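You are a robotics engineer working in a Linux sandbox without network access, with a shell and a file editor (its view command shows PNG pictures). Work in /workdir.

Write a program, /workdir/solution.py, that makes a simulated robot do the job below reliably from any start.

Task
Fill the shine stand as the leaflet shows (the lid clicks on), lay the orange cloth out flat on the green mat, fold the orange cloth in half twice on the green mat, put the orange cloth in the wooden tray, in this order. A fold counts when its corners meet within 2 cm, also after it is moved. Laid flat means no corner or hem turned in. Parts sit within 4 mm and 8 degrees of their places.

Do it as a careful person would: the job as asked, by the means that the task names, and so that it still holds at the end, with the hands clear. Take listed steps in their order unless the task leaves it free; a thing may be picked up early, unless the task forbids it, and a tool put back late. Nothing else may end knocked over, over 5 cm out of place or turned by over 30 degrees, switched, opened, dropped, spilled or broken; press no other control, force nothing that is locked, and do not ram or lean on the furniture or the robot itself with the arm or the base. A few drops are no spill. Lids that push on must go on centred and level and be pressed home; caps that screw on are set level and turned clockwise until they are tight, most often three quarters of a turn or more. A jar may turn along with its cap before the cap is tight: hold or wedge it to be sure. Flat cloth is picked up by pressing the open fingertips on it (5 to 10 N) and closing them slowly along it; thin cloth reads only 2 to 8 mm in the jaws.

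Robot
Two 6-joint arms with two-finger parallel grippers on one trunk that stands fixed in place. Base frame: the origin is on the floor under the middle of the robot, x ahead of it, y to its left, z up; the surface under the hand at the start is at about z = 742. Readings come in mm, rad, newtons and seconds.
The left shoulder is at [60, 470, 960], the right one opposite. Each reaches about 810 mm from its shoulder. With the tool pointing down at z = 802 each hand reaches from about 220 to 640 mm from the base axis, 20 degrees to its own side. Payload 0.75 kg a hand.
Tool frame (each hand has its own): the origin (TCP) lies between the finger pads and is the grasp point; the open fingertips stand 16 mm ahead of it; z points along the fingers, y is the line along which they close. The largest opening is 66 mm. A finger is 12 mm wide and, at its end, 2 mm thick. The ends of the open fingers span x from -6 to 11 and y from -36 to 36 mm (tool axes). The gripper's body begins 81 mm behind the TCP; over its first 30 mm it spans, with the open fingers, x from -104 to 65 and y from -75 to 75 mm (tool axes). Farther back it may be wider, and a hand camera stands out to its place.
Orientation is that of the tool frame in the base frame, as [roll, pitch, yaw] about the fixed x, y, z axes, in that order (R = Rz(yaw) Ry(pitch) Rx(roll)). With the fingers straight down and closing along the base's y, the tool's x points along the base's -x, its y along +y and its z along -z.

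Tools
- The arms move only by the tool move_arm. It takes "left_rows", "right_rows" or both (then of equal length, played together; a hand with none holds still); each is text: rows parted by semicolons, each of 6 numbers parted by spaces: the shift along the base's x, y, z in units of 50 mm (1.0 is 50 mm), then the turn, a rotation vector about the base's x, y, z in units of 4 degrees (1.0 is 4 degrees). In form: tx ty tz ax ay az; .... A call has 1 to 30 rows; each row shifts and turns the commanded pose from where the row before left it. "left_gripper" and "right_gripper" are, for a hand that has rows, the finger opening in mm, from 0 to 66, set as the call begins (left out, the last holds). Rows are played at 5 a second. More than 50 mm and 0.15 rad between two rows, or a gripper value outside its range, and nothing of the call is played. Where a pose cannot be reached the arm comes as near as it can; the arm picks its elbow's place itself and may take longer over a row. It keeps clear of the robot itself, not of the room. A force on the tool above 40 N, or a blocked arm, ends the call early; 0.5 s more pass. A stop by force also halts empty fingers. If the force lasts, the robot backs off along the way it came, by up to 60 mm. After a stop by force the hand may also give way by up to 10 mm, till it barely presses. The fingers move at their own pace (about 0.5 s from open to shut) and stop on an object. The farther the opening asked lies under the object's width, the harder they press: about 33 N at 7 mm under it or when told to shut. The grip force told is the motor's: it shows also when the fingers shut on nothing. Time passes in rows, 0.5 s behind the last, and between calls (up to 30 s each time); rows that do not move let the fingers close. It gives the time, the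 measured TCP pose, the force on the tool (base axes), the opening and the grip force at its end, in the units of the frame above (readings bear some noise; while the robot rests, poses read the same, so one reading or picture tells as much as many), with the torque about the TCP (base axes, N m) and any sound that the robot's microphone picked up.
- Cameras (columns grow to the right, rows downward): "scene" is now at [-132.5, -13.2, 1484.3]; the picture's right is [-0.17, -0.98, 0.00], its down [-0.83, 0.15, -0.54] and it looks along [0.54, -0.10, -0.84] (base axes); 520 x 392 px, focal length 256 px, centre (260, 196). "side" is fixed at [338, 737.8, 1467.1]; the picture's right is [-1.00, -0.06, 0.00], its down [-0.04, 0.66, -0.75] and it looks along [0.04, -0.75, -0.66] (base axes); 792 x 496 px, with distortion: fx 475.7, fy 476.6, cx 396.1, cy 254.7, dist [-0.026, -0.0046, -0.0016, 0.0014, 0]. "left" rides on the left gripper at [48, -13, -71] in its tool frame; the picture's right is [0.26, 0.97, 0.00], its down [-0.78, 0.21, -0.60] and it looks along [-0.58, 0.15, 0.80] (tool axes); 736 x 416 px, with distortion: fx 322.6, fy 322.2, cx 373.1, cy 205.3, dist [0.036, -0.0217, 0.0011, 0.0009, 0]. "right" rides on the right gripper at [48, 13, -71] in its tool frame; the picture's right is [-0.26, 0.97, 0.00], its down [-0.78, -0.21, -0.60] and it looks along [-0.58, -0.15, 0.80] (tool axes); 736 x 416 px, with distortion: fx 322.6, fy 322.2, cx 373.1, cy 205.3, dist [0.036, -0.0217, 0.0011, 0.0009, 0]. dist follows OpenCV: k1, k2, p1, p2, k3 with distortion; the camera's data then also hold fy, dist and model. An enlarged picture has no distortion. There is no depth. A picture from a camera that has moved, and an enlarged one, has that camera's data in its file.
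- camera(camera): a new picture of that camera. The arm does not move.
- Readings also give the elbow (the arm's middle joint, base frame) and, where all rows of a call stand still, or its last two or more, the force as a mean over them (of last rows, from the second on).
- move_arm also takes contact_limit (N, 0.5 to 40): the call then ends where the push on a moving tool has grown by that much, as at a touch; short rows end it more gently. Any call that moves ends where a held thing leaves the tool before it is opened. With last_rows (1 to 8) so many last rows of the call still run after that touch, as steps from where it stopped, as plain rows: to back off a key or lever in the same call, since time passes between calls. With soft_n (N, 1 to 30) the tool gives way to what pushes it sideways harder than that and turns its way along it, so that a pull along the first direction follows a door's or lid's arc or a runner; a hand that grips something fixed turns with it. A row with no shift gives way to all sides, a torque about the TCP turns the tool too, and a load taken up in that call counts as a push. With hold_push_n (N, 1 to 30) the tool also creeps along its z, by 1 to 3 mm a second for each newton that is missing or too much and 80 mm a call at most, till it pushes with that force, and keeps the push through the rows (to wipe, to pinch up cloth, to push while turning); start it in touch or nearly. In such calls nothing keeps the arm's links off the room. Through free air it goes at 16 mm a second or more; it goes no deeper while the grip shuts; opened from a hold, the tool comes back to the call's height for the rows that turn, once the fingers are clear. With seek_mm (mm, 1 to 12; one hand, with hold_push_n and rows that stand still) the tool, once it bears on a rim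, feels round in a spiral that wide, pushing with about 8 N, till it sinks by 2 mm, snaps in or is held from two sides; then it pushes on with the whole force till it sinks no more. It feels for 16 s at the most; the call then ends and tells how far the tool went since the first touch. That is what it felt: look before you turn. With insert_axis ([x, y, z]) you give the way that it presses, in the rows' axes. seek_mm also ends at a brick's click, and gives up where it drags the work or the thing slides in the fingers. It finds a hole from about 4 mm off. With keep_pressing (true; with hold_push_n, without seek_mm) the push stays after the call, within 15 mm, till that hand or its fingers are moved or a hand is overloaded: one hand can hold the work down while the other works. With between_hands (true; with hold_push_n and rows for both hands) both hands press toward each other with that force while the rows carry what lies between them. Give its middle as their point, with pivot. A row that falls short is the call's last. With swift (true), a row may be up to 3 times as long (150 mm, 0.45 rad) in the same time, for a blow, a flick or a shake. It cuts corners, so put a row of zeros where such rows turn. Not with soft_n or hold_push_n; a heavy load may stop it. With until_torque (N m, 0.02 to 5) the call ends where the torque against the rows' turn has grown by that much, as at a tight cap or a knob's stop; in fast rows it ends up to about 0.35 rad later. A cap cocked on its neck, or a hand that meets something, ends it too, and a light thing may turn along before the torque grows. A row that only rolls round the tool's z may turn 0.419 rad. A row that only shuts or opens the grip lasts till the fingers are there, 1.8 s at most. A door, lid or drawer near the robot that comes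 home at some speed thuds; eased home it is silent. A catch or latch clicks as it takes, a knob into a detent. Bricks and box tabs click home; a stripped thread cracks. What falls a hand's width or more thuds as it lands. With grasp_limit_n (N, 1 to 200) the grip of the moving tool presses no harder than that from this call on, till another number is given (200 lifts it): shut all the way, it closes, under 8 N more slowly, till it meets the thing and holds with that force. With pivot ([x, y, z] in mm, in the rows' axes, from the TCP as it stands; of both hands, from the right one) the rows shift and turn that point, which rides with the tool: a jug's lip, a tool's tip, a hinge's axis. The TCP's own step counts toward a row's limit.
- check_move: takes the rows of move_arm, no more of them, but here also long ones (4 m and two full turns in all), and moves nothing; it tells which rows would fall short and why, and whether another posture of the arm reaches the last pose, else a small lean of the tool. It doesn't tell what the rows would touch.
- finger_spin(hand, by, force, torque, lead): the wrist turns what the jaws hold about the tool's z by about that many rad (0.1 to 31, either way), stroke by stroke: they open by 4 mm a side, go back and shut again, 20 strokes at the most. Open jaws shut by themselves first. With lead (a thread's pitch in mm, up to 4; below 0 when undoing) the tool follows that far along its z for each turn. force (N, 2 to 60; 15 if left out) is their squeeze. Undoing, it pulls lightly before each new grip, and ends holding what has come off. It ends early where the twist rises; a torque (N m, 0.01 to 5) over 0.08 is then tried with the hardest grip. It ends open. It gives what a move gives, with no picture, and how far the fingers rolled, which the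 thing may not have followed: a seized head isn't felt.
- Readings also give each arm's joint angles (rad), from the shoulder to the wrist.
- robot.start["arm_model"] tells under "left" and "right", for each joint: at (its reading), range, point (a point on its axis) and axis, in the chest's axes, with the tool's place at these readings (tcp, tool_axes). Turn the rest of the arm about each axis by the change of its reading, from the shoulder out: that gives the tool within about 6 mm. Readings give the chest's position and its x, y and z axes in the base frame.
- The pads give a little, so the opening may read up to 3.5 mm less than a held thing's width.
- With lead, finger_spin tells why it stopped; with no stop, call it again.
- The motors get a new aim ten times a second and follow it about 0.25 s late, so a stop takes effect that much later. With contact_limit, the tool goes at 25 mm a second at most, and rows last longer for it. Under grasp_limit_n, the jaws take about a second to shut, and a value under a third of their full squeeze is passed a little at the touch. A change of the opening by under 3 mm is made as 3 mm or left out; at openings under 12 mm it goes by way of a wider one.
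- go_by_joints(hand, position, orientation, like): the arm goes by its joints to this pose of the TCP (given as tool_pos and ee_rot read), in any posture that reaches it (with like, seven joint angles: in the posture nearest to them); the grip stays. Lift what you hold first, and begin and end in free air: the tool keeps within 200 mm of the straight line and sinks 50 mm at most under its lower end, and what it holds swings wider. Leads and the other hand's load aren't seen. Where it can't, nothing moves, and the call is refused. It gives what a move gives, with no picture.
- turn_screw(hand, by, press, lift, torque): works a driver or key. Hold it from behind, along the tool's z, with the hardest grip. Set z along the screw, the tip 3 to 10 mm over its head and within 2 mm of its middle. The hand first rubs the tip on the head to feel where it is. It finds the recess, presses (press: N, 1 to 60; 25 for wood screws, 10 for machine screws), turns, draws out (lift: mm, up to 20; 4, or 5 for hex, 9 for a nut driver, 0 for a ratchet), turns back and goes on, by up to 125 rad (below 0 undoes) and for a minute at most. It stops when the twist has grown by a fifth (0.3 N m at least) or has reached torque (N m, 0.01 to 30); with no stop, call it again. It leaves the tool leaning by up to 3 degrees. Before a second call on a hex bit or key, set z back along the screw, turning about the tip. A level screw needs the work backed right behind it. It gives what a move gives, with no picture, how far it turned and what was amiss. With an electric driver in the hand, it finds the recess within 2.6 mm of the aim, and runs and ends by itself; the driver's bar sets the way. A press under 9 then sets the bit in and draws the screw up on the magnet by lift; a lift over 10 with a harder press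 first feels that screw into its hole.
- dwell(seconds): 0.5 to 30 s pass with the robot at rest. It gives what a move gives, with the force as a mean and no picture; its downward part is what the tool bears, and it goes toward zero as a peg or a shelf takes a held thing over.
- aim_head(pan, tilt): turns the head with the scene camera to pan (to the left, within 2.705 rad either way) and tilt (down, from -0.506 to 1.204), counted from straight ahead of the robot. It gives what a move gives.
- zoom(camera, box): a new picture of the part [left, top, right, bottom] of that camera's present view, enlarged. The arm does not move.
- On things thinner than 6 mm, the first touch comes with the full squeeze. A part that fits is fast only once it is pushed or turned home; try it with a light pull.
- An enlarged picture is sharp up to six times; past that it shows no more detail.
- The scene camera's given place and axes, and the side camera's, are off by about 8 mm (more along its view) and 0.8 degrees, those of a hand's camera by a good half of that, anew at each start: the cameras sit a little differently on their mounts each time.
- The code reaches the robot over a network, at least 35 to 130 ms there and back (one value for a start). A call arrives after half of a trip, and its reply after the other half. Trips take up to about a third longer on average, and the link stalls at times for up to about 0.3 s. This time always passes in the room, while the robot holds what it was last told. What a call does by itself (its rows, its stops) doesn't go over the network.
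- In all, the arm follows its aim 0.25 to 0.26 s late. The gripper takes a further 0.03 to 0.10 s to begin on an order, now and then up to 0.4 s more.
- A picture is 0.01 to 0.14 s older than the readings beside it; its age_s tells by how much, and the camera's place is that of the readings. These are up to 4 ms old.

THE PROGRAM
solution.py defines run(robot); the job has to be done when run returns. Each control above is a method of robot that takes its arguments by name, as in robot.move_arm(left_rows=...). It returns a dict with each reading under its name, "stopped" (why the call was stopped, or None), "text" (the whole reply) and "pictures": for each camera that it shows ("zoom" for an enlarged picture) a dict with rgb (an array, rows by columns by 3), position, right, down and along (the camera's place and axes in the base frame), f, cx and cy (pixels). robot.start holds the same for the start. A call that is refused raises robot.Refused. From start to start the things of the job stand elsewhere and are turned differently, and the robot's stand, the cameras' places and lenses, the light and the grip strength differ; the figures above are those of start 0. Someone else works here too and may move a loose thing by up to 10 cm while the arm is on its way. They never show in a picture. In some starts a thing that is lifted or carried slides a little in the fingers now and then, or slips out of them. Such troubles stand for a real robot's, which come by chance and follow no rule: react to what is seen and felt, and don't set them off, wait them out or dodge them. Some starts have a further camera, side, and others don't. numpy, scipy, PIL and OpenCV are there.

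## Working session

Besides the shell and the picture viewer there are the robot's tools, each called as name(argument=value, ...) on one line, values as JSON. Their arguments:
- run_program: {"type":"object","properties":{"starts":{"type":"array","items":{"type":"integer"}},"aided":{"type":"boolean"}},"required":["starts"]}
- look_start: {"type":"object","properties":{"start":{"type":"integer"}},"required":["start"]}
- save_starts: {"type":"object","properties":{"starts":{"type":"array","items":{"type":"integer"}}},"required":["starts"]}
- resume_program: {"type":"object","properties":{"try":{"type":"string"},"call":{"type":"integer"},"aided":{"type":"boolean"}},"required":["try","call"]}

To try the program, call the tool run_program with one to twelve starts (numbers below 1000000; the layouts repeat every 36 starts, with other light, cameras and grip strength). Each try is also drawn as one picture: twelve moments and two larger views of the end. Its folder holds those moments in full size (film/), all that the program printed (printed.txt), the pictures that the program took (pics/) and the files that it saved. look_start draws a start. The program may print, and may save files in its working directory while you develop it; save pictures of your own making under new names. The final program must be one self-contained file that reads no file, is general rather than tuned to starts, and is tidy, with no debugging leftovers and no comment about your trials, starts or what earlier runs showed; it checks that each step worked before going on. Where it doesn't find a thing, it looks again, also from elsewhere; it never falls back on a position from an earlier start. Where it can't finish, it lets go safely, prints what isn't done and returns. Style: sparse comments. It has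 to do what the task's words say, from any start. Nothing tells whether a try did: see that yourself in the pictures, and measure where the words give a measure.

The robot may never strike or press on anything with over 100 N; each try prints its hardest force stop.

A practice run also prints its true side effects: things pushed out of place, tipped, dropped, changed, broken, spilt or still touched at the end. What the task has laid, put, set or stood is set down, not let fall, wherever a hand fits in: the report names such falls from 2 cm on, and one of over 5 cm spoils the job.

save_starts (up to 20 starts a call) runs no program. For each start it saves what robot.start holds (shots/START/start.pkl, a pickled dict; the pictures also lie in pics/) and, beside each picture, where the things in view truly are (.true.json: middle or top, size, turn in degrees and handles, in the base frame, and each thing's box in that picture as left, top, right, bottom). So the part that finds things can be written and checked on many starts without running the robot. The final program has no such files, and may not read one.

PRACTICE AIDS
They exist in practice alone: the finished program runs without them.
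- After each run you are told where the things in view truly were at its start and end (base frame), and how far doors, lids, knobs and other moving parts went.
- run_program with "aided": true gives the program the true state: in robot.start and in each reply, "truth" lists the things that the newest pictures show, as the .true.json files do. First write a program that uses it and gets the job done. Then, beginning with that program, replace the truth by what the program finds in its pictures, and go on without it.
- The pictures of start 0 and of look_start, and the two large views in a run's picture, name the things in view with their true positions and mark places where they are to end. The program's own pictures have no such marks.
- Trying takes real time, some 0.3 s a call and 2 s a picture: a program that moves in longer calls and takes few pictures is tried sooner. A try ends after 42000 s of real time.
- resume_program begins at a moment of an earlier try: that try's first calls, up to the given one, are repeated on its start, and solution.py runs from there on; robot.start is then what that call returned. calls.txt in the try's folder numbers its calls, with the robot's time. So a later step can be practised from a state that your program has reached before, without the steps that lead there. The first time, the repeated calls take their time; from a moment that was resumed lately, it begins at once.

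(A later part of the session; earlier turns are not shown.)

```bash
cd /workdir && sed -n '1,/^class Filling/p' src/fill.py; cat src/clear.py; cat src/pair.py; sed -n '1,/^class Folding/p' src/cloth.py
```

```text
from devlib import *
from calib import *
from things import *
from clear import *

# ---------------------------------------------------------------- filling the stand

POCKET_FLOOR, HOLDER_TOP, LID_SEAT = 8.0, 28.0, 21.0
PAD = np.array([2.5, 0.0, 10.0])
ROBOT_BASE = Solid(Pose([-120, 0, 0]), (300, 700), 0, 870)
DOUBT = []  # DEV


class Part:
    """A loose part: where the fingertips take it, and its seat and the rim round that on the stand."""

    def __init__(self, kind, width, tip_z, spot, seat_z, rim_z, foot=TABLE_Z):
        self.kind, self.width, self.tip_z, self.foot = kind, width, tip_z, foot
        self.seat, self.depth = at_height(spot, seat_z), rim_z - seat_z
        self.rise = kind.height - tip_z + 14
        self.pose = self.doubted = None
        half = kind.half + kind.radius
        self.points = (block(np.r_[-half, 0], np.r_[half, kind.height], 10) if kind.period
                       else lathe((kind.radius, 0), (kind.radius, kind.height))[::3])

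    @property
    def solid(self):
        return Solid(self.pose, self.kind.half, self.kind.radius, self.pose.p[2] + self.kind.height)

    def grip(self, yaw, tilt, shift):
        """The tool's pose in the part's frame."""
        axes = rot_z(yaw) @ rot_y(-tilt) @ TOOL_DOWN
        height = self.tip_z + 6 * np.cos(tilt) + 6 * abs(np.sin(tilt))
        return Pose(height * UP + shift * towards(yaw) - axes @ PAD, axes)


class Filling:
from core import *

# ---------------------------------------------------------------- clearance

class Solid:
    """An upright box with rounded upright edges, from the table to top; a cylinder if half is zero."""

    def __init__(self, pose, half, radius, top):
        self.pose, self.half, self.radius, self.top = pose, np.array(half, float), radius, top

    def distance(self, points):
        side = box_distance(self.pose.local(points), self.half, self.radius)
        above = points[:, 2] - self.top
        return np.where((side > 0) & (above > 0), np.hypot(side, above), np.maximum(side, above))


def post(point, radius, top):
    return Solid(Pose(point), (0, 0), radius, top)


def block(low, high, pitch=14.0):
    axes = [np.linspace(a, b, int(np.ceil(abs(b - a) / pitch)) + 1) for a, b in zip(low, high)]
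    return np.stack(np.meshgrid(*axes), -1).reshape(-1, 3)


HAND_BODY = [block((-38, -76, -112), (32, 76, -78)), block((-110, -24, -160), (-38, 24, -81)),
             block((30, -30, -90), (64, 30, -56)), block((-40, -38, -230), (36, 38, -112), 24)]


def hand_pieces(opening):
    """The hand as convex clouds of points in the tool's frame."""
    finger = np.concatenate([block((-5 - 0.32 * back, opening / 2, 16 - back),
                                   (10 + 0.28 * back, opening / 2 + min(2.5 + 0.57 * back, 42), 16 - back), 7)
                             for back in (0, 4, 9, 16, 25, 36, 49, 64, 80)])
    return [finger, finger * [1, -1, 1]] + HAND_BODY


def hand_points(opening):
    return np.concatenate(hand_pieces(opening))


def hide_arm(view, arm):
    """Marks what the arm covers in a picture from the head."""
    shoulder, elbow, wrist = (block(point - 35, point + 35, 70) + arm.calibration[12:]
                              for point in arm.chain(arm.joints + arm.calibration[:6])[1][1:4])
    links = [np.r_[shoulder, elbow], np.r_[elbow, wrist]]
    for points in links + [arm.pose.apply(piece) for piece in hand_pieces(arm.opening)]:
        cv2.fillConvexPoly(view.hidden, cv2.convexHull(np.int32(np.clip(view.project(points), -9999, 9999))), 1)


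def clearance(pose, solids, points):
    points = pose.apply(points)
    return min([solid.distance(points).min() for solid in solids], default=999.0)
from core import *
from clear import *

# ---------------------------------------------------------------- two hands on one hem

TILTS, ROLLS = np.radians(np.arange(-78, 79, 2.0)), np.radians(np.arange(-78, 79, 2.0))


def lean_costs(arm, tip, frame, side, tilt, roll):
    """For each tilt along the hem, the cost of the best lean across it with which the arm reaches tip."""
    tilts, rolls = np.meshgrid(TILTS, ROLLS, indexing="ij")
    back = np.stack([np.cos(tilts) * np.sin(rolls), np.sin(tilts), np.cos(tilts) * np.cos(rolls)], -1) @ frame.R.T
    excess = arm.overreach(tip + (HAND + FINGERTIP[2]) * back, -back)
    level = 400 if tip[2] < MAT_Z + 8 else 1
    weights = (1, level) if side % 2 else (level, 1)
    cost = weights[0] * (tilts - tilt) ** 2 + weights[1] * (rolls - roll) ** 2 + 10 * excess
    return cost.min(1), ROLLS[cost.argmin(1)]


def finger_pose(frame, tip, side, tilt, roll):
    """The tool with its fingertips at tip and its bracket turned by side right angles from the frame's x."""
    axes = frame.R @ rot_y(roll) @ rot([-tilt, 0, 0]) @ rot_z(side * np.pi / 2) @ TOOL_DOWN
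    return Pose(tip - axes @ FINGERTIP + 6 * abs(axes[2, 0]) * UP, axes)


def hand_at(arm, frame, spot, side, roll=0.0, tilt=0.0):
    tip = frame.apply(spot)
    costs, rolls = lean_costs(arm, tip, frame, side, tilt, roll)
    return finger_pose(frame, tip, side, TILTS[costs.argmin()], rolls[costs.argmin()])


def hands_at(arms, frame, spots, roll=0.0, sides=(1, -1), tilts=(0, 0)):
    """Poses for the hands on the frame's +y and -y side, leaning no more than reach and room ask."""
    tips = frame.apply(spots)
    height = tips[:, 2].min() - MAT_Z
    (first, rolls_a), (second, rolls_b) = (lean_costs(arm, tip, frame, side, tilt, roll)
                                           for arm, tip, side, tilt in zip(arms, tips, sides, tilts))
    a, b = np.meshgrid(TILTS, TILTS, indexing="ij")
    room = norm(tips[0] - tips[1]) * np.cos((a + b) / 2) + np.where(a > b, 90, 220) * (a - b) - 146
    room -= 45 * (sides[0] == sides[1])
    grazing = np.maximum(np.maximum(a, -b) - 0.55 - height / 150, 0)
    i, j = np.unravel_index((first[:, None] + second + 0.02 * np.maximum(-room, 0) + 50 * grazing).argmin(), a.shape)
    return {arms[0]: finger_pose(frame, tips[0], sides[0], TILTS[i], rolls_a[i]),
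            arms[1]: finger_pose(frame, tips[1], sides[1], TILTS[j], rolls_b[j])}
from devlib import *
from calib import *
from clothvis import *
from things import *
from pair import *

# ---------------------------------------------------------------- handling the cloth

BITE, INSET = 36.0, 16.0  # how much cloth a pinch takes up, and how far from a corner it is made
HALF_FOLDED = np.array([148, 88, 0])  # half the sides of the cloth when it is folded once
HOLDING, TWO_LAYERS = 0.8, 2.05  # least jaw readings with cloth between the fingers
SCOOP = 42.0  # the least slope at which the hand clears the mat
SKEW = 20.0  # degrees by which the left hand points past a fold, to keep its body off the stand
END_INSET = 32.0  # how far from the cloth's end the left hand takes the first fold
P = {}  # DEV


class Mishap(Trouble):
    """Something that a new attempt may put right."""


class Miss(Mishap):
    """A mishap that leaves the cloth's folds as they were."""


def hem_frame(a, b):
    """The frame between two points, with a on its +y side."""
    return Pose(at_height((a + b) / 2, MAT_Z), rot_z(heading(a - b) - np.pi / 2))


def touching(arm, tip, yaw):
    axes = arm.easy_tool(tip + FINGERTIP[2] * UP, yaw).R
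    return Pose(tip - axes @ FINGERTIP + 6 * abs(axes[2, 0]) * UP, axes)


def scooping(frame, spot, roll=0.0, opening=0.0, slope=SCOOP, yaw=0.0):
    """The hand pointing along the frame's y and down, with its lower fingertip at spot."""
    roll, slope, yaw = np.radians([roll, slope, yaw])
    axes = frame.R @ rot_z(yaw) @ rot([-np.pi / 2 - slope, 0, 0]) @ rot_z(np.pi + roll)
    return Pose(frame.apply(spot) - axes @ (FINGERTIP - [0, np.sign(axes[2, 1]) * opening / 2, 0]), axes)


class Hem:
    """An edge of the cloth between the two hands; the x of its frames points into the cloth."""

    def __init__(self, rig, span):
        self.rig, self.span = rig, span
        self.loose = 0.0  # how much more than usual of the cloth hangs past the fingers

    def at(self, frame, x, z, roll=0.0, wider=0.0):
        half = (self.span + wider) / 2
        return hands_at(self.rig.arms, frame, [[x, half, z], [x, -half, z]], np.radians(roll))

    def go(self, *stations, **options):
        go(self.rig, *stations, **options)

    def carry(self, frame, *places, **options):
        carry(self.rig, *(self.at(frame, *place) for place in places), **options)

    def release(self, frame):
        self.carry(frame, (28, 16.5, 35), step=8)
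        self.go(self.at(frame, 28, 16.5, 35), grip=44)
        self.go({arm: arm.aim.shifted(-35 * arm.aim.R[:, 2]) for arm in self.rig.arms}, step=12)
        self.leave(frame, 40)

    def leave(self, frame, x):
        self.go(self.at(frame, x, 70), self.at(frame, x, 150, wider=40), step=25)
        self.rig.park()


def go(rig, *stations, **options):
    for arm, pose in (place for station in stations for place in station.items()):
        if clearance(pose, rig.obstacles, hand_points(40)) < -3:
            raise Mishap("something is in the way of the %s hand" % arm.side)
        if not arm.reaches(pose, 1):
            raise Mishap("the %s hand does not reach that far" % arm.side)
    if not rig.move({arm: [station[arm] for station in stations] for arm in stations[0]}, **options):
        raise Mishap("a move was cut short")


def carry(rig, *stations, **options):
    go(rig, *stations, **options)
    if min(arm.opening for arm in stations[0]) < HOLDING:
        raise Mishap("the cloth slipped out of the fingers")


def raised(station, height):
    return {arm: arm.eased(pose.shifted(height * UP), 9) for arm, pose in station.items()}


def drag(rig, stations, force):
    """Draws the pressing fingertips along and takes them clear; how far the cloth got is for the eyes to tell."""
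    with suppress(Mishap):
        go(rig, *stations, push=-force * UP, rest=1)
    end = {arm: arm.aim for arm in stations[0]}
    go(rig, raised(end, 20), raised(end, 120), step=20)
    rig.park()


def let_go(rig):
    """Lowers any cloth that is held, opens the hands and takes them clear."""
    holding = [arm for arm in rig.arms if HOLDING < arm.opening < 13]
    if holding:
        room = min(arm.aim.apply(hand_points(40))[:, 2].min() for arm in holding) - MAT_Z
        rig.move({arm: [arm.eased(arm.aim.shifted(min(26 - room, 0) * UP))] for arm in holding}, step=15)
        rig.move({arm: [arm.aim] for arm in holding}, grip=40)
    for arm in rig.arms:
        if arm.aim.p[2] < MAT_Z + 160:
            back = arm.aim.shifted(-40 * arm.aim.R[:, 2])
            rig.move({arm: [arm.eased(back), arm.eased(back.shifted(100 * UP))]}, step=15)
    rig.park()


class Folding:
```

```bash
cd /workdir && cat src/devlib.py dev/full.py dev/full_cloth.py dev/build.py; cat dev/dry.py | head -120
```

```text
import os,pickle,time,sys
from core import *
np.set_printoptions(precision=1,suppress=True,linewidth=190)
class Proxy:
    "records every call, for offline work"
    def __init__(s,robot): s._r=robot; s.start=robot.start; s.Refused=robot.Refused; s.calls=[]; s.truth={t['name']:t for t in robot.start.get('truth',[])}
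    def __getattr__(s,n):
        f=getattr(s._r,n)
        def g(**k):
            try: r=f(**k)
            except s.Refused as e: log('REFUSED',len(s.calls),n,e); raise
            s.calls.append((n,k,r))
            if r.get('pictures'): s.truth.update({t['name']:t for t in r.get('truth',[])})
            if r['stopped']: log('STOPPED',len(s.calls),r['stopped'])
            if not r.get('pictures'):
                for l in r['text'].split('\n'):
                    if not l.startswith(('t:','left_','right_','left joints','right joints','chest','head pan','stops so far')) and l.strip() and l!=r['stopped']: log('TEXT',len(s.calls),l[:200])
            return r
        return g
_f=None
def log(*a,**k):
    global _f
    if _f is None: _f=open('log.txt','w')
    print(*a,file=_f,flush=True,**k)
def save_state(rig,name,**extra):
    r=rig.robot; rig.robot=None
    pickle.dump((rig,extra),open(name+'.pkl','wb')); rig.robot=r; log('state',name,'at call',len(r.calls))
def load_state(robot,path):
    rig,extra=pickle.load(open(path,'rb')); rig.robot=robot; rig.snaps=0; return rig,extra
def cloth_truth(rig,mat,tag=''):
    v=rig.head_view(mat.p-[25,0,0],310); t=rig.robot.truth['orange cloth']; c=np.array(t['own_corners'])
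    log(tag,len(rig.robot.calls),'cloth',(c-at_height(mat.p,0)).astype(int).tolist(),t['lies_open'],t['top_z'],'sides',norm(c-np.roll(c,-1,0)))
    return c
def peek(rig,p,r=150):
    if 'side' not in SIDE: return
    v=SIDE['side']; c=v.project(p); h=r*v.scale(p)*np.array([1,.63])
    rig.robot.zoom(camera='side',box=[float(x) for x in np.r_[c-h,c+h]])
SIDE={}
def side_init(rig):
    try: SIDE['side']=View(rig.robot.camera(camera='side')['pictures']['side'])
    except Exception as e: log('no side',e)
S6=[1,1,1,57,57,57]
def st(rig,tag,*arms):
    log(tag,len(rig.robot.calls),*['%s %.1f %.1f %.1f F%d %d %d o%.1f'%(a.side[0],*a.aim.twist_to(a.pose)[:3],*a.force.round(),a.opening) for a in arms or rig.arms])
def begin(robot):
    from calib import find_mat,calibrate_hands
    robot=Proxy(robot); rig=Rig(robot); path='/workdir/cache/%d.pkl'%start_no()
    if os.path.exists(path):
        old,ex=pickle.load(open(path,'rb')); mat,tm=ex['mat'],ex['true_mat']; rig.head=old.head
        for a,b in zip(rig.arms,old.arms): a.calibration=b.calibration; a.lead=b.lead
        for arm in rig.arms: rig.jump(arm,arm.home)
        rig.take(robot.aim_head(pan=-0.06,tilt=0.88)); rig.take(robot.dwell(seconds=.5))
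        from calib import fit_grid
        rig.head=rig.head.placed(fit_grid(rig.head_view(mat.p-[25,0,0],310),mat,(8,4,2))[0].pose)
    else:
        for arm in rig.arms: rig.jump(arm,arm.home)
        mat=find_mat(rig); tm=np.array(robot.truth['green mat']['top'])
        calibrate_hands(rig,mat); rig.park(); save_state(rig,'cal',mat=mat,true_mat=tm)
    from calib import recentre
    mat=recentre(rig,mat); side_init(rig); TM.append(tm)
    return rig,mat
TM=[]
def resume(robot,path):
    rig,ex=load_state(Proxy(robot),'/workdir/runs/'+path+'.pkl'); TM.append(ex['true_mat']); side_init(rig); return rig,ex['mat']
def checkpoint(rig,mat,name): save_state(rig,name,mat=mat,true_mat=TM[0])
def start_no(): return int(os.getcwd().split('start')[-1].split('_')[0])
def ctruth(rig,tag=''):
    t=rig.robot.truth.get('orange cloth')
    if not t or not TM: return
    c=np.array(t['own_corners'])-TM[0]
    log(tag,len(rig.robot.calls),'TRUE',c.astype(int).tolist(),t['lies_open'],t['top_z'],'sides',norm(c-np.roll(c,-1,0)))
    return c
NAMES={'wax tin':'small wax tin','tin lid':'blue tin lid','bottle':'white lotion bottle','dauber':'dauber','brush':'red shine brush'}
def ptruth(rig,mat,kind,pose):
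    t=rig.robot.truth.get(NAMES[kind.name])
    if not t or not TM: return ''
    return 'TRUE %.1f %.1f %.1f t%d'%(*(mat.apply(np.array(t['centre'])-TM[0])-pose.apply([0,0,kind.height/2])),t['tilt'])
KEPT=[]
def keep(name,*a):
    KEPT.append(name); pickle.dump(a,open('k%02d %s.pkl'%(len(KEPT),name),'wb'))

_play=Rig.play
def _checked(self,paths,**k):
    from clear import hand_points,Solid
    from scipy.spatial import cKDTree
    P=hand_points(40); B=Solid(Pose([-120,0,0]),(300,700),0,870); n=len(next(iter(paths.values()))); gap=body=stand=999
    for i in list(range(0,n,2))+[n-1]:
        a,b=[(paths[x][i] if x in paths else x.aim).apply(P) for x in self.arms]
        gap=min(gap,cKDTree(a).query(b[::2],distance_upper_bound=60)[0].min()); body=min(body,B.distance(a).min(),B.distance(b).min())
        if VS or self.obstacles: stand=min(stand,*[S.distance(np.r_[a,b]).min() for S in VS or self.obstacles])
    for a,ps in paths.items():
        q4=min(abs(a.joints_for(p)[4]) for p in ps); sp=max(norm(p.p-p.R[:,2]*HAND-a.shoulder-a.calibration[12:]) for p in ps)
        if q4<.2 or sp>598: log('TEXT sing',len(self.robot.calls),a.side,'q4 %.2f span %.0f'%(q4,sp),[(f.function,f.lineno) for f in __import__('inspect').stack() if f.function not in('go','carry','move','_checked','settle')][:2])
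    if gap<1 or body<0 or stand<20: log('TEXT close',len(self.robot.calls),'gap %.0f body %.0f stand %.0f'%(gap,body,stand))
    return _play(self,paths,**k)
Rig.play=_checked
def spread(c,n):
    if c is None: return ''
    d=c[:,None]-c[None]
    if n==1: d=np.array([c[3]-c[0],c[2]-c[1]])
    return 'xy %.0f 3d %.0f'%(norm(d[...,:2]).max(),norm(d).max())+(' %s'%d.astype(int).tolist() if n==1 else '')
def snap(rig,name,point,radius):
    v=rig.head_view(point,radius); cv2.imwrite('v_%s.png'%name,v.rgb[...,::-1]); return v
def sidesnap(rig,name,p,r):
    if 'side' not in SIDE: return
    v=SIDE['side']; c=v.project(p); h=r*v.scale(p)*np.array([1,.63])
    cv2.imwrite('v_%s.png'%name,rig.robot.zoom(camera='side',box=[float(x) for x in np.r_[c-h,c+h]])['pictures']['zoom']['rgb'][...,::-1])

def true_corners(f): return f.mat.apply(np.array(f.rig.robot.truth['orange cloth']['own_corners'])-TM[0])
def I(v): return str(np.round(v).astype(int).tolist()).replace(' ','')
def note(f,name,shape,F,pts=()):
    cv2.imwrite('v_%s.png'%name,shape.view.rgb[...,::-1]); c=true_corners(f); keep(name,shape.view,f.mat,F,c)
    log('NOTE',name,'FL,FR,NR,NL',I(F.local(c)),'seen',I(F.local(pts)[:,:2]) if len(pts) else '')

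VS=[]
def virtual_stand(mat):
    from things import BOTTLE_POCKET,BUSH,TIN_POCKET,SLOT
    from clear import Solid,post
    S=mat@Pose([25.5,325,0])
    VS[:]=[Solid(S,(65,90),0,758),post(S.apply([*BOTTLE_POCKET,0]),16,818),post(S.apply([*BUSH,0]),13,854),post(S.apply([*TIN_POCKET,0]),27,782),Solid(S@Pose([*SLOT,0]),(17,55),0,780)]
def again(f,step,s):
    from cloth import Mishap
    for k in range(3):
        try: return step(s)
        except Mishap as e:
            log('TROUBLE',step.__name__,e)
            if 'pinch' not in str(e) and 'moved' not in str(e): raise
            f.rig.move({a:[a.aim.shifted(-UP*15*(a.opening<15))] for a in f.rig.arms},step=10)
            f.rig.move({a:[a.aim.shifted(UP*110)] for a in f.rig.arms},grip=40,step=15); f.rig.park(); s=f.see()
    raise Trouble('gave up')

def away(rig):
    "fewer things in view at the end"
    rig.robot.aim_head(pan=-2.6,tilt=-.4)
    if min(a.opening for a in rig.arms)>15: rig.move({a:[a.tool(a.shoulder+[420,0,330],0,1.5)] for a in rig.arms})
Arm.cocked=False; Rig.obstacles=[]

def report(f,step,s):
    name=dict(spread='flat0',flatten='flat',fold_once='fold1',fold_again='fold2',stow='tray').get(step,step); c=true_corners(f)
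    note(f,name,s,f.place if name=='fold2' else f.mat)
    if 'flat' in name: log('RESULT flat',f.rig.robot.truth['orange cloth']['lies_open'],I(norm(c-np.roll(c,-1,0))))
    if name=='fold1': log('RESULT f1',spread(c,1))
    if name=='fold2': log('RESULT f2',spread(c,2),I(f.place.local(c)))
    if name=='pat': log('RESULT pat',spread(c,2))
    if name=='face': log('RESULT face',spread(c,2))
    if name=='tray': log('RESULT stow',spread(c,2),I(f.mat.local(c)))
    else: checkpoint(f.rig,f.mat,name)
import sys; sys.path.insert(0,'/workdir/src')
import main
V={}
def run(robot):
    main.P.update(V.get(main.start_no(),{})); main.run(robot)
import sys; sys.path.insert(0,'/workdir/src')
from cloth import *
V={}
def run(robot):
    P.update(V.get(start_no(),{}))
    try:
        rig,mat=begin(robot); virtual_stand(mat); rig.obstacles=VS; f=Folding(rig,mat); f.fold(); f.put_away(); log('DONE')
    except Trouble as e: log('TROUBLE',e); let_go(rig)
    away(rig)
"build.py [out]: the single-file program"
import re,sys
out=[]
for m in 'core calib clear things fill pair clothvis cloth main'.split():
    t=''.join(l for l in open('/workdir/src/%s.py'%m) if not re.match(r'from \w+ import \*',l) and not l.rstrip().endswith('# DEV'))
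    out.append(t.strip('\n')+'\n')
s='"""Fills the shine stand, lays the cloth flat, folds it twice and puts it in the tray."""\n'+'\n\n'.join(out)
open((sys.argv[1:] or ['/workdir/solution.py'])[0],'w').write(s)
"kinematic dry run of Folding steps"
import sys,pickle; sys.path.insert(0,'/workdir/src')
import cloth,devlib
from cloth import *
from scipy.spatial import cKDTree
np.set_printoptions(precision=2)
B=Solid(Pose([-120,0,0]),(300,700),0,870)
class Poly(ClothShape):
    def __init__(s,pts):
        p=np.array([at_height(q,MAT_Z) for q in pts]+[at_height(pts[0],MAT_Z)]); run=np.r_[0,np.cumsum(norm(np.diff(p,axis=0)))]
        s.edge=np.stack([np.interp(np.arange(0,run[-1]),run,c) for c in p.T],-1); s.centre=s.edge.mean(0); s.area=1e9; s.corners=s.extremes(); s.view=type('V',(),dict(pose=Pose([-132,-13,1484])))
    def still_in(s,*a): return True
    def creases(s,*a): return 0
def setup(path='047_start2/turn',verbose=False):
    rig,ex=pickle.load(open('/workdir/runs/%s.pkl'%path,'rb')); mat=ex['mat']; virtual_stand(mat); n=[0]
    def play(self,paths,grip=None,**k):
        n[0]+=1; out=[]; line=[f for f in __import__('inspect').stack() if f.frame.f_locals.get('self').__class__.__name__=='Folding'][0].lineno
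        for a,ps in paths.items():
            if grip is not None: a.opening=max(3,grip[a] if isinstance(grip,dict) else grip)
            q=np.array([a.joints_for(p) for p in [a.aim]+ps]); m=np.minimum(q-a.limits[:,0],a.limits[:,1]-q).min(0)
            span=max(norm(p.p-p.R[:,2]*HAND-a.shoulder-a.calibration[12:]) for p in ps)
            if m.min()<.03 or verbose: out.append('%s j%d margin %.2f'%(a.side,m.argmin()+1,m.min()))
            if np.abs(q[:,4]).min()<.25: out.append('%s singular %.2f'%(a.side,np.abs(q[:,4]).min()))
            if np.abs(np.diff(q,axis=0)).max()>.4: out.append('%s step %.2f'%(a.side,np.abs(np.diff(q,axis=0)).max()))
            if span>597: out.append('%s span %.0f'%(a.side,span))
        c=[]
        for i in range(len(ps)):
            l,r=[(paths[a][i] if a in paths else a.aim).apply(hand_points(a.opening)) for a in self.arms]; b=np.r_[l,r]
            c.append([cKDTree(l).query(r,distance_upper_bound=99)[0].min(),B.distance(b).min(),min(S.distance(b).min() for S in VS),b[:,2].min()-MAT_Z])
        for name,v,lim in zip(('gap','body','stand','low'),np.min(c,0),(8,0,25,-3)):
            if v<lim or verbose: out.append('%s %.0f'%(name,v))
        if np.min(c,0)[2]<25:
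            k=np.argmin([S.distance(b).min() for S in VS]); q=b[VS[k].distance(b).argmin()]; out.append('solid %d at %s tool %s tip %s'%(k,I(q),I((paths[self.left][-1] if self.left in paths else self.left.aim).local(q)),I((paths[self.left][-1] if self.left in paths else self.left.aim).apply(FINGERTIP))))
        if out: print('line',line,*out,sep='  ')
        for a,ps in paths.items(): a.aim=ps[-1]; a.joints=a.joints_for(ps[-1])
        return True
    def jump(self,a,pose,cocked=False): a.cocked=cocked; a.aim=pose; a.joints=a.joints_for(pose); return play(self,{a:[pose]})
    Rig.play=play; Rig.jump=jump; Rig.head_view=lambda *a:None
    for k in ('note','snap','st','log','sidesnap','keep','hide_arm'): setattr(cloth,k,lambda *a,**k:None)
    cloth.true_corners=lambda f:f.right.pose.apply(np.tile([3,0,-18.],(4,1)))
    Folding.dev=lambda *a,**k:None
    rig.obstacles=VS; return Folding(rig,mat)
def rect(x,y,w,h): return Poly([(x,y),(x+w,y),(x+w,y+h),(x,y+h)])
if __name__=='__main__':
    P.update(eval('dict(%s)'%(sys.argv[1:] or [''])[0]))
    for mx in P.get('mx',(445,545)):
      for my in P.get('my',(-100,-150,-200)):
        print('MAT',mx,my); f=setup(verbose=P.get('v')); f.mat=Pose([mx,my,MAT_Z]); virtual_stand(f.mat); y=my-78+.15*(mx-495); f.crosswise=Pose([524,y+88,MAT_Z])
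        yc=y+31; xf=max(mx-45,479)+14
        f.see=lambda p=None,r=0,h=0:{110:rect(384,y+16,300,160),130:rect(367,y+8,300,160),230:rect(376,y,305,170),170:rect(xf-155,yc,155,178)}.get(r)
        cloth.corner_under_hand=lambda rig,a,mat,ex:ex
        tr=f.trace; f.trace=lambda *a:tr(*a) or (20,25)
        f.fold_again(rect(376,y,305,170))
        f.find_tray=lambda:f.mat@Pose([-30,-350,0]); f.face_tray(rect(xf-163,yc,155,178)); f.stow(rect(min(mx-30,460)-89,min(-45,my+120)-77,178,155))
```

```bash
cd /workdir && sed -n '/^class Folding/,$p' src/cloth.py | grep -n "DEV" | cut -c1-220; cat src/main.py; cat src/things.py | sed -n '1,400p' | grep -n "POCKET\|SLOT\|BUSH\|STAND" | head -20; sed -n '/^def find_mat/,$p' src/calib.py
```

```text
27:        st(self.rig, 'shut', *station)  # DEV
32:        finally: st(self.rig, 'lift', *station)  # DEV
44:        self.dev(arm.side[0] + '0', fold, arm)  # DEV
48:        self.dev(arm.side[0] + '1', fold, arm); snap(rig, 'h' + arm.side[0], fold.p, 90)  # DEV
50:        self.dev(arm.side[0] + '2', fold, arm); snap(rig, 'g' + arm.side[0], fold.p, 90); st(rig, 'shut', arm)  # DEV
60:                log('SAY', step.__name__, miss)  # DEV
167:        note(self, 'lay1', laid, place, ends)  # DEV
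174:        log('gaps', slant, I(gaps[:, :2]))  # DEV
177:            note(self, 'bad1', shape, self.mat)  # DEV
213:    def dev(self, name, frame, arm=None):  # DEV
214:        arm = arm or self.right; view = hand_view(self.rig, arm); cv2.imwrite('v_%s.png' % name, view.rgb[..., ::-1]); keep(name, view, frame, true_corners(self), arm.pose)  # DEV
215:        log('TR', name, I(frame.local(true_corners(self))), 'tip', I(frame.local(arm.pose.apply(FINGERTIP))), 'lag', I(arm.aim.twist_to(arm.pose)[:3]), 'F', I(arm.force), [round(a.opening, 1) for a in self.rig.arms])
237:        self.dev('t0', laid)  # DEV
243:        snap(rig, 'up', near + [0, 50, 0], 130); log('TR up', I(corner.local(true_corners(self))), 'span', round(y), I(laid.local(corner.p)))  # DEV
257:        self.dev('t1', corner); snap(rig, 'in', corner.p + [0, 70, 0], 130)  # DEV
261:        self.dev('t2', corner)  # DEV
264:        self.dev('t3', corner)  # DEV
272:        true = (right.pose.local(true_corners(self))[[0, 3]] - FINGERTIP) * [1, 1, -1]  # DEV
273:        log('TR held', I([aside, deep]), I(true), round(right.opening, 1)); note(self, 'held', held, corner)  # DEV
301:        snap(rig, 'sw1', corner.p + [0, 70, 0], 130); st(rig, 'sw1'); log('TR sw1', I(corner.local(true_corners(self))))  # DEV
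307:        note(self, 'apex', laid, goal); g0, s0 = goal, spine  # DEV
315:        log('TR drift', I(g0.local(goal.p)[:2]), I(g0.local([s0.p, spine.p])[:, :2])); snap(rig, 'lowh', goal.apply([-60, 70, 0]), 150); log('TR low', I(goal.local(true_corners(self)))); self.place = goal  # DEV
323:        self.dev('set', goal)  # DEV
326:        self.dev('out', goal)  # DEV
330:        log('is_folded2', I(shape.box()[1]), round(shape.area / shape.box()[1].prod(), 2), int(shape.creases(25)), int(shape.creases(35)), I(goal.local(shape.extremes()[2].p)))  # DEV
332:            note(self, 'bad2', shape, self.mat)  # DEV
351:            if round_ < P.get('round', 0): continue  # DEV
359:                    if P.get('fail') == step.__name__: P['fail'] = None; raise Mishap('forced')  # DEV
361:                    report(self, step.__name__, shape)  # DEV
365:                log('SAY', step.__name__, mishap)  # DEV
375:            log('tray', round(support, 2), pose and self.mat.local(pose.p))  # DEV
422:        snap(rig, 'h2', tray.apply([0, 80, 0]), 150); log('TR tow', spread(true_corners(self), 2), I(tray.local(true_corners(self))))  # DEV
433:                report(self, 'face', shape)  # DEV
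437:                log('SAY stow', mishap)  # DEV
444:                report(self, 'stow', stowed); log('in tray', round(box_distance(tray.local(stowed.edge), TRAY.half, 0).max()), I(stowed.box()[1]))  # DEV
from fill import *
from cloth import *

# ---------------------------------------------------------------- the job

def get_ready(rig):
    """Finds the mat and calibrates the cameras and the hands on it."""
    for arm in rig.arms:
        rig.jump(arm, arm.home)
    mat = find_mat(rig)
    calibrate_hands(rig, mat)
    rig.park()
    return recentre(rig, mat)


def run(robot):
    robot = Proxy(robot)  # DEV
    rig = Rig(robot)
    to_do = ["fill the shine stand", "lay the cloth flat and fold it twice", "put the cloth in the tray"]
    try:
        mat = get_ready(rig)
        TM.append(np.array(robot.truth['green mat']['top'])); side_init(rig)  # DEV
        filling = Filling(rig, mat)
        filling.fill()
        to_do.pop(0)
        rig.obstacles = filling.solids()[1:]
        folding = Folding(rig, mat)
        folding.fold()
        to_do.pop(0)
        folding.put_away()
        print("The job is done.")
        log('DONE')  # DEV
    except (Trouble, robot.Refused) as trouble:
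        print("Stopped: %s. Not done: %s." % (trouble, "; ".join(to_do)))
        log('TROUBLE', trouble)  # DEV
        let_go(rig)
167:STAND_TOP, BUSH_TOP = 18.0, 38.0
168:TIN_POCKET, BOTTLE_POCKET, SLOT, BUSH = (-24.4, 50.1), (-24.4, -45.0), (35.6, 25.0), (35.5, -66.3)
169:STAND = Kind("shine stand", (65, 90), 0, STAND_TOP,
170:             [(lathe((5.6, BUSH_TOP), at=BUSH), DARK), (lathe((12, BUSH_TOP), (12, STAND_TOP), at=BUSH), YELLOW),
171:              (lathe((26.9, STAND_TOP), at=TIN_POCKET), DARK), (lathe((16.8, STAND_TOP), at=BOTTLE_POCKET), DARK),
172:              (slab(15.1, 52.1, STAND_TOP, STAND_TOP, at=SLOT), DARK)]
173:             + [(lathe((3.6, STAND_TOP), (2.5, STAND_TOP + 1), at=(56.3 * x, 81.2 * y)), BLUE)
174:                for x in (-1, 1) for y in (-1, 1)] + [(slab(65, 90, 0, STAND_TOP), YELLOW)],
def find_mat(rig):
    """Finds the mat and corrects the head camera's pose on it."""
    for pan, tilt in ((-0.06, 0.88), (-0.15, 0.8), (0.1, 0.95), (-0.4, 0.88), (0.4, 0.88)):
        rig.take(rig.robot.aim_head(pan=pan, tilt=tilt))
        rig.take(rig.robot.dwell(seconds=0.5))
        rig.head = View(rig.robot.camera(camera="scene")["pictures"]["scene"])
        rough = green_square(rig.head)
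        if rough is None:
            continue
        view = rig.head_view(rough.p - [25, 0, 0], 310)
        mat = green_square(view) or rough
        points, tangents = rectangle(np.zeros(3), MAT_HALF - 0.5, MAT_HALF - 0.5, 40)
        points, tangents = mat.apply(points), tangents @ mat.R.T
        for reach in (20, 5):
            pixels, normals = view.across(points, tangents)
            offsets = np.arange(-reach, reach + 0.1, 0.5)
            slopes = -np.gradient(profiles(greenness(view.rgb), pixels, normals, offsets), axis=1)
            shift, height = peaks(slopes, offsets)
            keep = (height > 0.015) & view.inside(pixels, 3)
            found = points[keep], (pixels + shift[:, None] * normals)[keep], normals[keep]
            view = view.moved(solve(lambda x: np.r_[misfit(view.moved(x), *found), 0.02 * x / POSE_SCALE],
                                    np.zeros(6), POSE_SCALE, loss="cauchy").x)
        fit = fit_grid(view, mat, (5, 2))
        if fit:
            rig.head = rig.head.placed(fit[0].pose)
            return mat
    raise Trouble("the green mat was not found")


def align_by_colour(arm, shots, fingers, head, mat):
    """A rough calibration, under which the hand sees green where the head camera does."""
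    patches = []
    for q, view in shots:
        small = cv2.resize(view.rgb, None, fx=0.125, fy=0.125, interpolation=cv2.INTER_AREA)
        coloured = np.ptp(small, axis=2) > 0.2 * small.max(2) + 6
        rows, columns = np.nonzero(cv2.erode(coloured.astype(np.uint8), np.ones((3, 3))))
        if len(rows):
            pixels = np.c_[columns, rows] * 8 + 3.5
            spots = mat.local(view.placed(arm.camera(q, arm.calibration)).on_level(pixels, MAT_Z))
            near = (np.abs(spots[:, :2]) < MAT_HALF + np.array([40, 110])).all(1)
            patches.append((q, view.rays(pixels)[near] @ view.pose.R, greenness(small)[rows, columns][near]))

    def residuals(x):
        parts = [3 * x / CALIBRATION_SPREAD, misfit(shots[0][1].placed(arm.mount(x)), *fingers) / 2]
        for q, rays, seen in patches:
            if len(seen) > 50:
                camera = arm.camera(q, x)
                error = sample(reference, head.project(meet_level(camera.p, rays @ camera.R.T, MAT_Z))) - seen
                parts.append((error - np.median(error)) / 0.1)
        return np.concatenate(parts)

    for width in (24, 10, 4):
        reference = blur(greenness(head.rgb), width * head.scale(mat.p))
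        arm.calibration = solve(residuals, arm.calibration, CALIBRATION_SPREAD, max_nfev=12).x


def finger_edges(opening):
    points, tangents = join(segment(*edge) for edge in FINGER_EDGES)
    points = points + [0, opening / 2 - 33, 0]
    return np.r_[points, points * [1, -1, 1]], np.r_[tangents, tangents * [-1, 1, -1]]


def finger_mask(view, opening):
    """The part of a hand's picture that its fingers cover; the view is given in the tool's frame."""
    mask = np.zeros(view.rgb.shape[:2], np.uint8)
    for side in (1, -1):
        tip, inner, outer = view.project((np.array([edge[:2] for edge in FINGER_EDGES]) + [0, opening / 2 - 33, 0])
                                         * [1, side, 1])
        tip = tip + 0.2 * (tip - tip[::-1])
        wedge = [outer[1] + 9 * (outer[0] - outer[1]), *tip, inner[0] + 9 * (inner[1] - inner[0])]
        cv2.fillPoly(mask, [np.int32(wedge)], 1)
    return cv2.dilate(mask, disc(5))


def hand_view(rig, arm):
    view = View(rig.robot.camera(camera=arm.side)["pictures"][arm.side]).placed(arm.mount(arm.calibration))
    view.hidden = finger_mask(view, arm.opening)
    return view.placed(arm.camera(arm.joints, arm.calibration))


def look_from_hand(rig, arm, point, turn=0.0, distance=190.0):
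    """A picture from the empty hand with point in the clear space beyond the fingertips."""
    yaw = arm.outward(point) + turn
    pose = arm.easy_tool(point + distance * UP, yaw)
    for _ in range(4):
        camera = pose @ arm.mount(arm.calibration)
        pose = arm.easy_tool(pose.p + point - camera.apply(distance * unit([0, -0.25, 1])), yaw)
        pose = arm.easy_tool(at_height(pose.p, max(pose.p[2], TABLE_Z + 145)), yaw)
    rig.move({arm: [pose]}, grip=66, rest=3)
    return hand_view(rig, arm)


def fit_fingers(arm, views):
    """Places the camera on its mount by the outline of the fingers, which are dark in all views."""
    brightness = blur(np.percentile([view.rgb.max(2) for view in views], 70, axis=0), 0.7)
    dark, light = np.percentile(brightness, [20, 70])
    points, tangents = finger_edges(arm.opening)
    for reach, ceiling in ((45, 0.4), (12, 0.6), (3, 2)):
        pixels, normals = views[0].placed(arm.mount(arm.calibration)).across(points, tangents)
        offsets = np.arange(-reach, reach + 0.1, 0.5)
        levels = np.minimum((profiles(brightness, pixels, normals, offsets) - dark) / (light - dark), ceiling)
        shift, height = peaks(np.gradient(levels, axis=1), offsets)
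        keep = (height > 0.025) & views[0].inside(pixels, 3)
        found = points[keep], (pixels + shift[:, None] * normals)[keep], normals[keep]
        arm.calibration = solve(lambda x: np.r_[misfit(views[0].placed(arm.mount(x)), *found), x / CALIBRATION_SPREAD],
                                arm.calibration, CALIBRATION_SPREAD / 10).x
    return found


def fit_arm(arm, shots, head, mat):
    """Fits the arm's calibration to its (joints, view) shots; tells whether they bear it out."""
    lens = shots[0][1]

    def errors(x):
        return [misfit(lens.placed(arm.camera(q, x)), *found) for q, found in grids]

    def residuals(x):
        return np.concatenate([error * 8 / np.sqrt(len(error)) for error in errors(x)]
                              + [x / CALIBRATION_SPREAD * 0.5, misfit(lens.placed(arm.mount(x)), *fingers)])

    arm.calibration = np.zeros(15)
    fingers = fit_fingers(arm, [view for _, view in shots])
    align_by_colour(arm, shots, fingers, head, mat)
    for reaches in ((9, 5, 2, 1), (3, 1)):
        fits = [(q, fit_grid(view.placed(arm.camera(q, arm.calibration)), mat, reaches)) for q, view in shots]
        grids = [(q, fit[1]) for q, fit in fits if fit]
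        start = arm.calibration
        while len(grids) >= 3:
            arm.calibration = solve(residuals, start, CALIBRATION_SPREAD / 10).x
            misfits = [np.median(np.abs(error)) for error in errors(arm.calibration)]
            if max(misfits) < 0.9:
                break
            del grids[np.argmax(misfits)]
    log(arm.side, len(shots), len(grids), np.round([np.median(np.abs(e)) for e in errors(arm.calibration)], 2).tolist(), (arm.calibration / CALIBRATION_SPREAD).round(1).tolist(), len(fingers[0]), np.median(np.abs(misfit(lens.placed(arm.mount(arm.calibration)), *fingers))).round(2))  # DEV
    return len(grids) >= 5 and len(fingers[0]) > 45 and np.abs(arm.calibration / CALIBRATION_SPREAD).max() < 5


def calibrate_hands(rig, mat):
    """Learns where each hand and its camera truly are from pictures of the mat's grid."""
    # Place from the mat's middle, turn and lean in degrees.
    stations = {rig.left: [(-150, 240, 170, -50, 0), (-60, 230, 150, -95, 10), (50, 260, 160, -140, 10),
                           (20, 330, 190, -90, 0), (-190, 330, 180, -70, 15), (-200, 170, 150, 0, -5),
                           (-170, 150, 150, -50, 25), (-100, 200, 190, -70, 5), (-20, 240, 170, -110, 15),
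                           (-180, 220, 170, -30, 10), (-40, 200, 140, -150, 10), (-120, 260, 150, -80, -10)],
                rig.right: [(-150, -160, 170, 30, 0), (-20, -190, 130, 90, 0), (100, -160, 140, 130, 20),
                            (-110, -60, 150, 70, 25), (-200, -20, 150, -20, 0), (-200, -170, 130, -10, 15),
                            (-170, -220, 110, 50, -5), (-100, -220, 190, 60, 5), (20, -210, 170, 100, 15),
                            (-180, -140, 170, 20, 10), (-40, -200, 140, 150, 10), (-120, -260, 150, 80, -10)]}
    shots = {arm: [] for arm in rig.arms}
    pending = list(rig.arms)
    for index in range(len(stations[rig.left])):
        rig.move({arm: [arm.easy_tool(mat.p + stations[arm][index][:3], *np.radians(stations[arm][index][3:]))]
                  for arm in pending}, grip=66, rest=3)
        for arm in pending:
            shots[arm].append((arm.joints, hand_view(rig, arm)))
        if index in (6, 9, 11):
            pending = [arm for arm in pending if not fit_arm(arm, shots[arm], rig.head, mat)]
        if not pending:
            return
    raise Trouble("the %s hand could not be calibrated" % pending[0].side)


def recentre(rig, mat):
    """Shifts the frame, which came from the head camera, so that the shoulders are in their places."""
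    shift = -at_height(np.mean([arm.calibration[12:] for arm in rig.arms], 0), 0)
    rig.head = rig.head.placed(rig.head.pose.shifted(shift))
    for arm in rig.arms:
        arm.calibration[12:] += shift
        arm.aim = arm.aim.shifted(shift)
    return mat.shifted(shift)
```

```bash
cd /workdir && cat src/clothvis.py; cat dev/ab3.py
```

```text
from core import *
from calib import *
from clear import *

# ---------------------------------------------------------------- seeing the cloth

CLOTH_WIDTH, CLOTH_LENGTH = 290.0, 350.0


def unclipped(rgb):
    """The picture with its red made up from how yellow it is, where that has run into the top of the range."""
    red, green, blue = np.moveaxis(rgb + 8.0, -1, 0)
    likely = np.maximum(0.88 * green * (green / blue) ** 0.8 - red, 0)
    return np.dstack([rgb[..., 0] + likely * np.clip((blur(rgb[..., 0], 0.8) - 240) / 8, 0, 1), rgb[..., 1:]])


def chroma(rgb):
    logs = np.log(blur(unclipped(rgb), 0.8) + 8)
    return logs[..., :2] - logs[..., 1:]


def cloth_mask(view, mat):
    """Orange on the mat, and where it goes on past the mat's edge."""
    pixels = np.stack(np.meshgrid(*map(np.arange, view.size)), -1)
    beyond = np.abs(mat.local(view.on_level(pixels, MAT_Z))[..., :2]).max(-1) - MAT_HALF
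    tint = chroma(view.rgb)
    red, light = tint[..., 0], blur(unclipped(view.rgb)[..., 0], 0.8)
    sure = cv2.erode(largest_blob((beyond < -4) & (red > 0.2) & (tint[..., 1] > 0.25)), disc(3)) > 0
    if sure.sum() < 200:
        return None
    cloth, bright = np.median(red[sure]), np.median(light[sure])
    rim = (beyond > 4) & (beyond < 14) & (light > 0.4 * bright)
    wood = np.percentile(red[rim], 40) if rim.any() else 0.4 * cloth
    green = (beyond < -4) & (red < -0.2)
    dull = np.median(light[green]) if green.any() else 0.3 * bright
    on_mat = (beyond < -1.5) & (red > 0.08) & ((light > (bright + dull) / 2) | (red > 0.6 * cloth))
    off_mat = (beyond < 90) & (red > 0.3 * wood + 0.7 * cloth) & (light > 0.75 * bright)
    mask = cv2.morphologyEx((on_mat | off_mat).astype(np.uint8), cv2.MORPH_OPEN, disc(1))
    labels = cv2.connectedComponents(mask)[1]
    return ndimage.binary_fill_holes(labels == np.bincount(labels[sure & (mask > 0)]).argmax())


def even_outline(view, mask, z):
    """The mask's outline at height z, anticlockwise, a point to the millimetre."""
    points = view.on_level(ndimage.gaussian_filter1d(outline(mask), 0.8, axis=0, mode="wrap"), z)
    if cv2.contourArea(points[:, :2].astype(np.float32), True) < 0:
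        points = points[::-1]
    points = np.r_[points, points[:1]]
    run = np.r_[0, np.cumsum(norm(np.diff(points, axis=0)))]
    return np.stack([np.interp(np.arange(0, run[-1]), run, column) for column in points.T], -1)


class Corner:
    """A corner of an outline, from straight lines fitted to either side of it."""

    def __init__(self, edge, index, span=32):
        self.index = index
        lines, self.kink = [], 0.0
        for side in (-1, 1):
            points = edge[(index + side * np.arange(5, 55)) % len(edge), :2]
            self.kink = max(self.kink, np.ptp(points @ np.linalg.svd(points - points.mean(0))[2][1]))
            points = edge[(index + side * np.arange(6, span)) % len(edge), :2]
            direction = np.linalg.svd(points - points.mean(0))[2][0]
            lines.append((points.mean(0), direction * np.sign(direction @ (points[-1] - points[0]))))
        (a, u), (b, v) = lines
        self.angle = np.arccos(np.clip(u @ v, -1, 1))
        self.inward = heading(u + v)
        meet = a + u * np.linalg.lstsq(np.c_[u, -v], b - a, rcond=None)[0][0]
        self.p = at_height(meet if norm(meet - edge[index, :2]) < 7 else edge[index], MAT_Z)
        self.bluntness = norm(meet - edge[index, :2])


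class ClothShape:
    def __init__(self, view, mask, z=MAT_Z + 2):
        self.view, self.mask = view, mask
        self.edge = edge = even_outline(view, mask, z)
        flat = edge[:, :2].astype(np.float32)
        self.area = cv2.contourArea(flat)
        moments = cv2.moments(flat)
        self.centre = np.array([moments["m10"] / moments["m00"], moments["m01"] / moments["m00"], MAT_Z])
        before, after = unit(edge - np.roll(edge, 16, 0)), unit(np.roll(edge, -16, 0) - edge)
        turn = np.arctan2(np.cross(before, after)[:, 2], (before * after).sum(1))
        sharp = (turn == ndimage.maximum_filter1d(turn, 31, mode="wrap")) & (turn > 0.8)
        self.corners = [Corner(edge, index) for index in np.flatnonzero(sharp)]

    def box(self):
        """The smallest box round the cloth: its pose, turned least from the base's axes, and its sides."""
        centre, size, angle = cv2.minAreaRect(self.edge[:, :2].astype(np.float32))
        yaw = wrap(np.radians(angle), np.pi / 2)
        swapped = abs(np.sin(np.radians(angle) - yaw)) > 0.5
        return Pose(at_height(centre, MAT_Z), rot_z(yaw)), np.array(size[::-1] if swapped else size)

    def corner_toward(self, frame, way):
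        return Corner(self.edge, (frame.local(self.edge)[:, :2] @ way).argmax())

    def extremes(self):
        """The outermost corners: near left, near right, far right, far left."""
        return [self.corner_toward(self.box()[0], way) for way in ((-1, 1), (-1, -1), (1, -1), (1, 1))]

    def edge_at(self, frame, x):
        """The outline's point at x on the frame's +y side."""
        local = frame.local(self.edge)
        y = (local[:, 1] - 9 * np.maximum(np.abs(local[:, 0] - x) - 5, 0)).max()
        return at_height(frame.apply([x, y, 0]), MAT_Z)

    def sides(self):
        """The lengths of the near, right, far and left side."""
        points = np.array([corner.p for corner in self.extremes()])
        return norm(points - np.roll(points, -1, 0))

    def slant(self):
        """The cloth is cut a little askew: 1 if its diagonal from near right to far left is the longer one, else -1."""
        a, b, c, d = (corner.p for corner in self.extremes())
        return 1 if norm(b - d) > norm(a - c) + 4 else -1

    def creases(self, margin):
        """The area of the dark lines that tucks and edges make more than margin inside the outline."""
        scale, light = self.view.scale(self.centre), blur(unclipped(self.view.rgb)[..., 0], 0.7)
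        dark = light < 0.7 * cv2.morphologyEx(light, cv2.MORPH_CLOSE, disc(4 * scale))
        return cv2.erode(self.mask.astype(np.uint8), disc(margin * scale))[dark].sum() / scale ** 2

    def measures(self, long, short, leeway):
        """Whether it is about a rectangle of that size."""
        size = np.sort(self.box()[1])
        return np.abs(size - [short, long]).max() < leeway and self.area > 0.8 * size.prod()

    def is_doubled(self):
        return self.measures(CLOTH_WIDTH + 25, CLOTH_LENGTH / 2 + 13, 28)

    def is_flat(self, leeway):
        log('is_flat', I(self.sides()), I([c.kink for c in self.extremes()]), I([c.angle * 57.3 for c in self.extremes()]), int(self.creases(4)), round(self.area / 290 / 350, 3))  # DEV
        return (self.area > 0.97 * CLOTH_WIDTH * CLOTH_LENGTH and self.creases(4) < 15
                and (self.sides() > [CLOTH_WIDTH - 10 - leeway, CLOTH_LENGTH - 11 - leeway] * 2).all()
                and all(corner.kink < 6.5 + leeway and 1.2 < corner.angle < 1.85 + leeway / 16
                        for corner in self.extremes()))

    def is_folded_once(self):
        log('is_folded', I(self.sides()), int(self.creases(4)))  # DEV
        return self.creases(14) < 17 and np.abs(self.sides() - [CLOTH_WIDTH + 6, CLOTH_LENGTH / 2 + 3] * 2).max() < 19

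    def is_folded_twice(self):
        return self.measures(CLOTH_LENGTH / 2 + 10, CLOTH_WIDTH / 2 + 18, 24)

    def still_in(self, view, mat):
        """Whether a new picture, in which the arms may hide much, has the outline in the same place."""
        outward = np.cross(unit(np.roll(self.edge, -6, 0) - np.roll(self.edge, 6, 0)), UP)
        points = np.array([self.edge - 4 * outward, self.edge + 4 * outward])
        points = points[:, np.abs(mat.local(points[1])[:, :2]).max(1) < MAT_HALF - 3]
        red = sample(chroma(view.rgb), view.project(points))[..., 0] * [[1], [-1]]
        log('still', (red > 0.25).sum(), (red < -0.25).sum())  # DEV
        return (red < -0.25).sum() < 25 + 0.05 * (red > 0.25).sum()


def outlooks(rig, point, radius):
    """Views of a place from the head, and then from the right hand if that is idle."""
    arm = rig.right
    for view in (rig.head_view(point, radius + more) for more in (0, 160)):
        hide_arm(view, arm)
        yield view
    if norm(arm.aim.p - arm.home.p) < 40:
        view = look_from_hand(rig, arm, point, distance=380)
        rig.park(arm)
        yield view


def see_cloth(rig, mat, point=None, radius=330, height=2):
    for view in outlooks(rig, mat.p - [25, 0, 0] if point is None else point, radius):
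        mask = cloth_mask(view, mat)
        if mask is not None:
            return ClothShape(view, mask, MAT_Z + height)
    raise Trouble("the cloth was not found on the mat")


def far_corner(edge, frame, side):
    """An outline's far corner on that side of the frame; midway between those of two layers where both show."""
    local = frame.local(edge)[:, :2] * [1, side]
    near = norm(local - local[local.sum(1).argmax()]) < 24
    return at_height(edge[near][(local[near] @ [[2, 1], [1, 2]]).argmax(0)].mean(0), MAT_Z)


def corner_under_hand(rig, arm, mat, expected):
    """Finds a corner anew that lies below the cloth which the hand holds."""
    view = hand_view(rig, arm)
    cv2.imwrite('v_low%s.png' % arm.side[0], view.rgb[..., ::-1])  # DEV
    mask = cloth_mask(view, mat)
    edge = np.empty((0, 3)) if mask is None else even_outline(view, mask, MAT_Z + 3)
    below = arm.pose.local(edge)[:, 1] * np.sign(arm.pose.R[2, 1]) < -12
    edge = edge[below & (norm(edge - expected.p) < 55)]
    found = far_corner(edge, expected, 1 if arm is rig.left else -1) if len(edge) else expected.p
    return Pose(found, expected.R) if norm(found - expected.p) < 20 else expected


def see_cloth_in_tray(rig, tray, earlier):
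    """Finds the cloth against the wood by the tint that it had in an earlier picture."""
    view = rig.head_view(tray.p, 260)
    like = (chroma(view.rgb) > 0.72 * np.median(chroma(earlier.view.rgb)[earlier.mask], 0)).all(2)
    mask = largest_blob(cv2.morphologyEx(like.astype(np.uint8), cv2.MORPH_OPEN, disc(3)))
    if mask.sum() < 500:
        return None
    return ClothShape(view, cv2.fillConvexPoly(mask, cv2.convexHull(np.int32(outline(mask))), 1) > 0, MAT_Z + 8)
"per start: all layer offsets after the first fold and in the tray"
import glob,re,sys,numpy as np
M={**{k:'495,-100' for k in(0,2,3,4,6,9,10,11,17)},1:'445,-100',14:'445,-100',7:'445,-150',15:'495,-150',8:'495,-200',5:'545,-150',13:'545,-150',16:'545,-150',12:'545,-200'}
def load(runs):
  for d in sum([sorted(glob.glob('/workdir/runs/%s_*'%r)) for r in runs],[]):
    S={}; redo=''
    for l in open(d+'/log.txt'):
        w=l.split(); m=re.search(r'\[\[.*?\]\]',l); c=m and np.array(eval(m.group(0)))
        if l.startswith('NOTE turn_over'): redo+='T'
        if c is None or len(c)!=4 or w[0] not in('NOTE','TR'): continue
        k=w[1]
        if k=='fold1': c=np.c_[-c[:,1],c[:,0],c[:,2]]
        elif k in('face','r0','r1','r2','tow','tray'): c=np.c_[c[:,1],-c[:,0],c[:,2]]
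        S[k]=c
    if 'tray' in S: yield d,redo,S
off=lambda c:np.r_[(c[2]-c[1])[:2],(c[3]-c[0])[:2],((c[0]+c[3]-c[1]-c[2])/2)[:2]]
sp=lambda c:np.linalg.norm(c[:,None]-c,axis=-1).max()
if __name__=='__main__':
  print(' '*24+' F1 Rx  Ry  Lx  Ly | tray Rx  Ry  Lx  Ly  dx  dy | z | end')
  for d,redo,S in load(sys.argv[1:]):
    print('%s %-13s %2s'%(M.get(int(d.split('start')[-1])%36),d.split('/')[-1],redo),'%3d '*4%tuple(off(S['fold1'])[:4]),'|    ','%3d '*6%tuple(off(S['tray'])),'|','%2d '*4%tuple(S['tray'][:,2]),'| %.0f'%sp(S['tray']))
```

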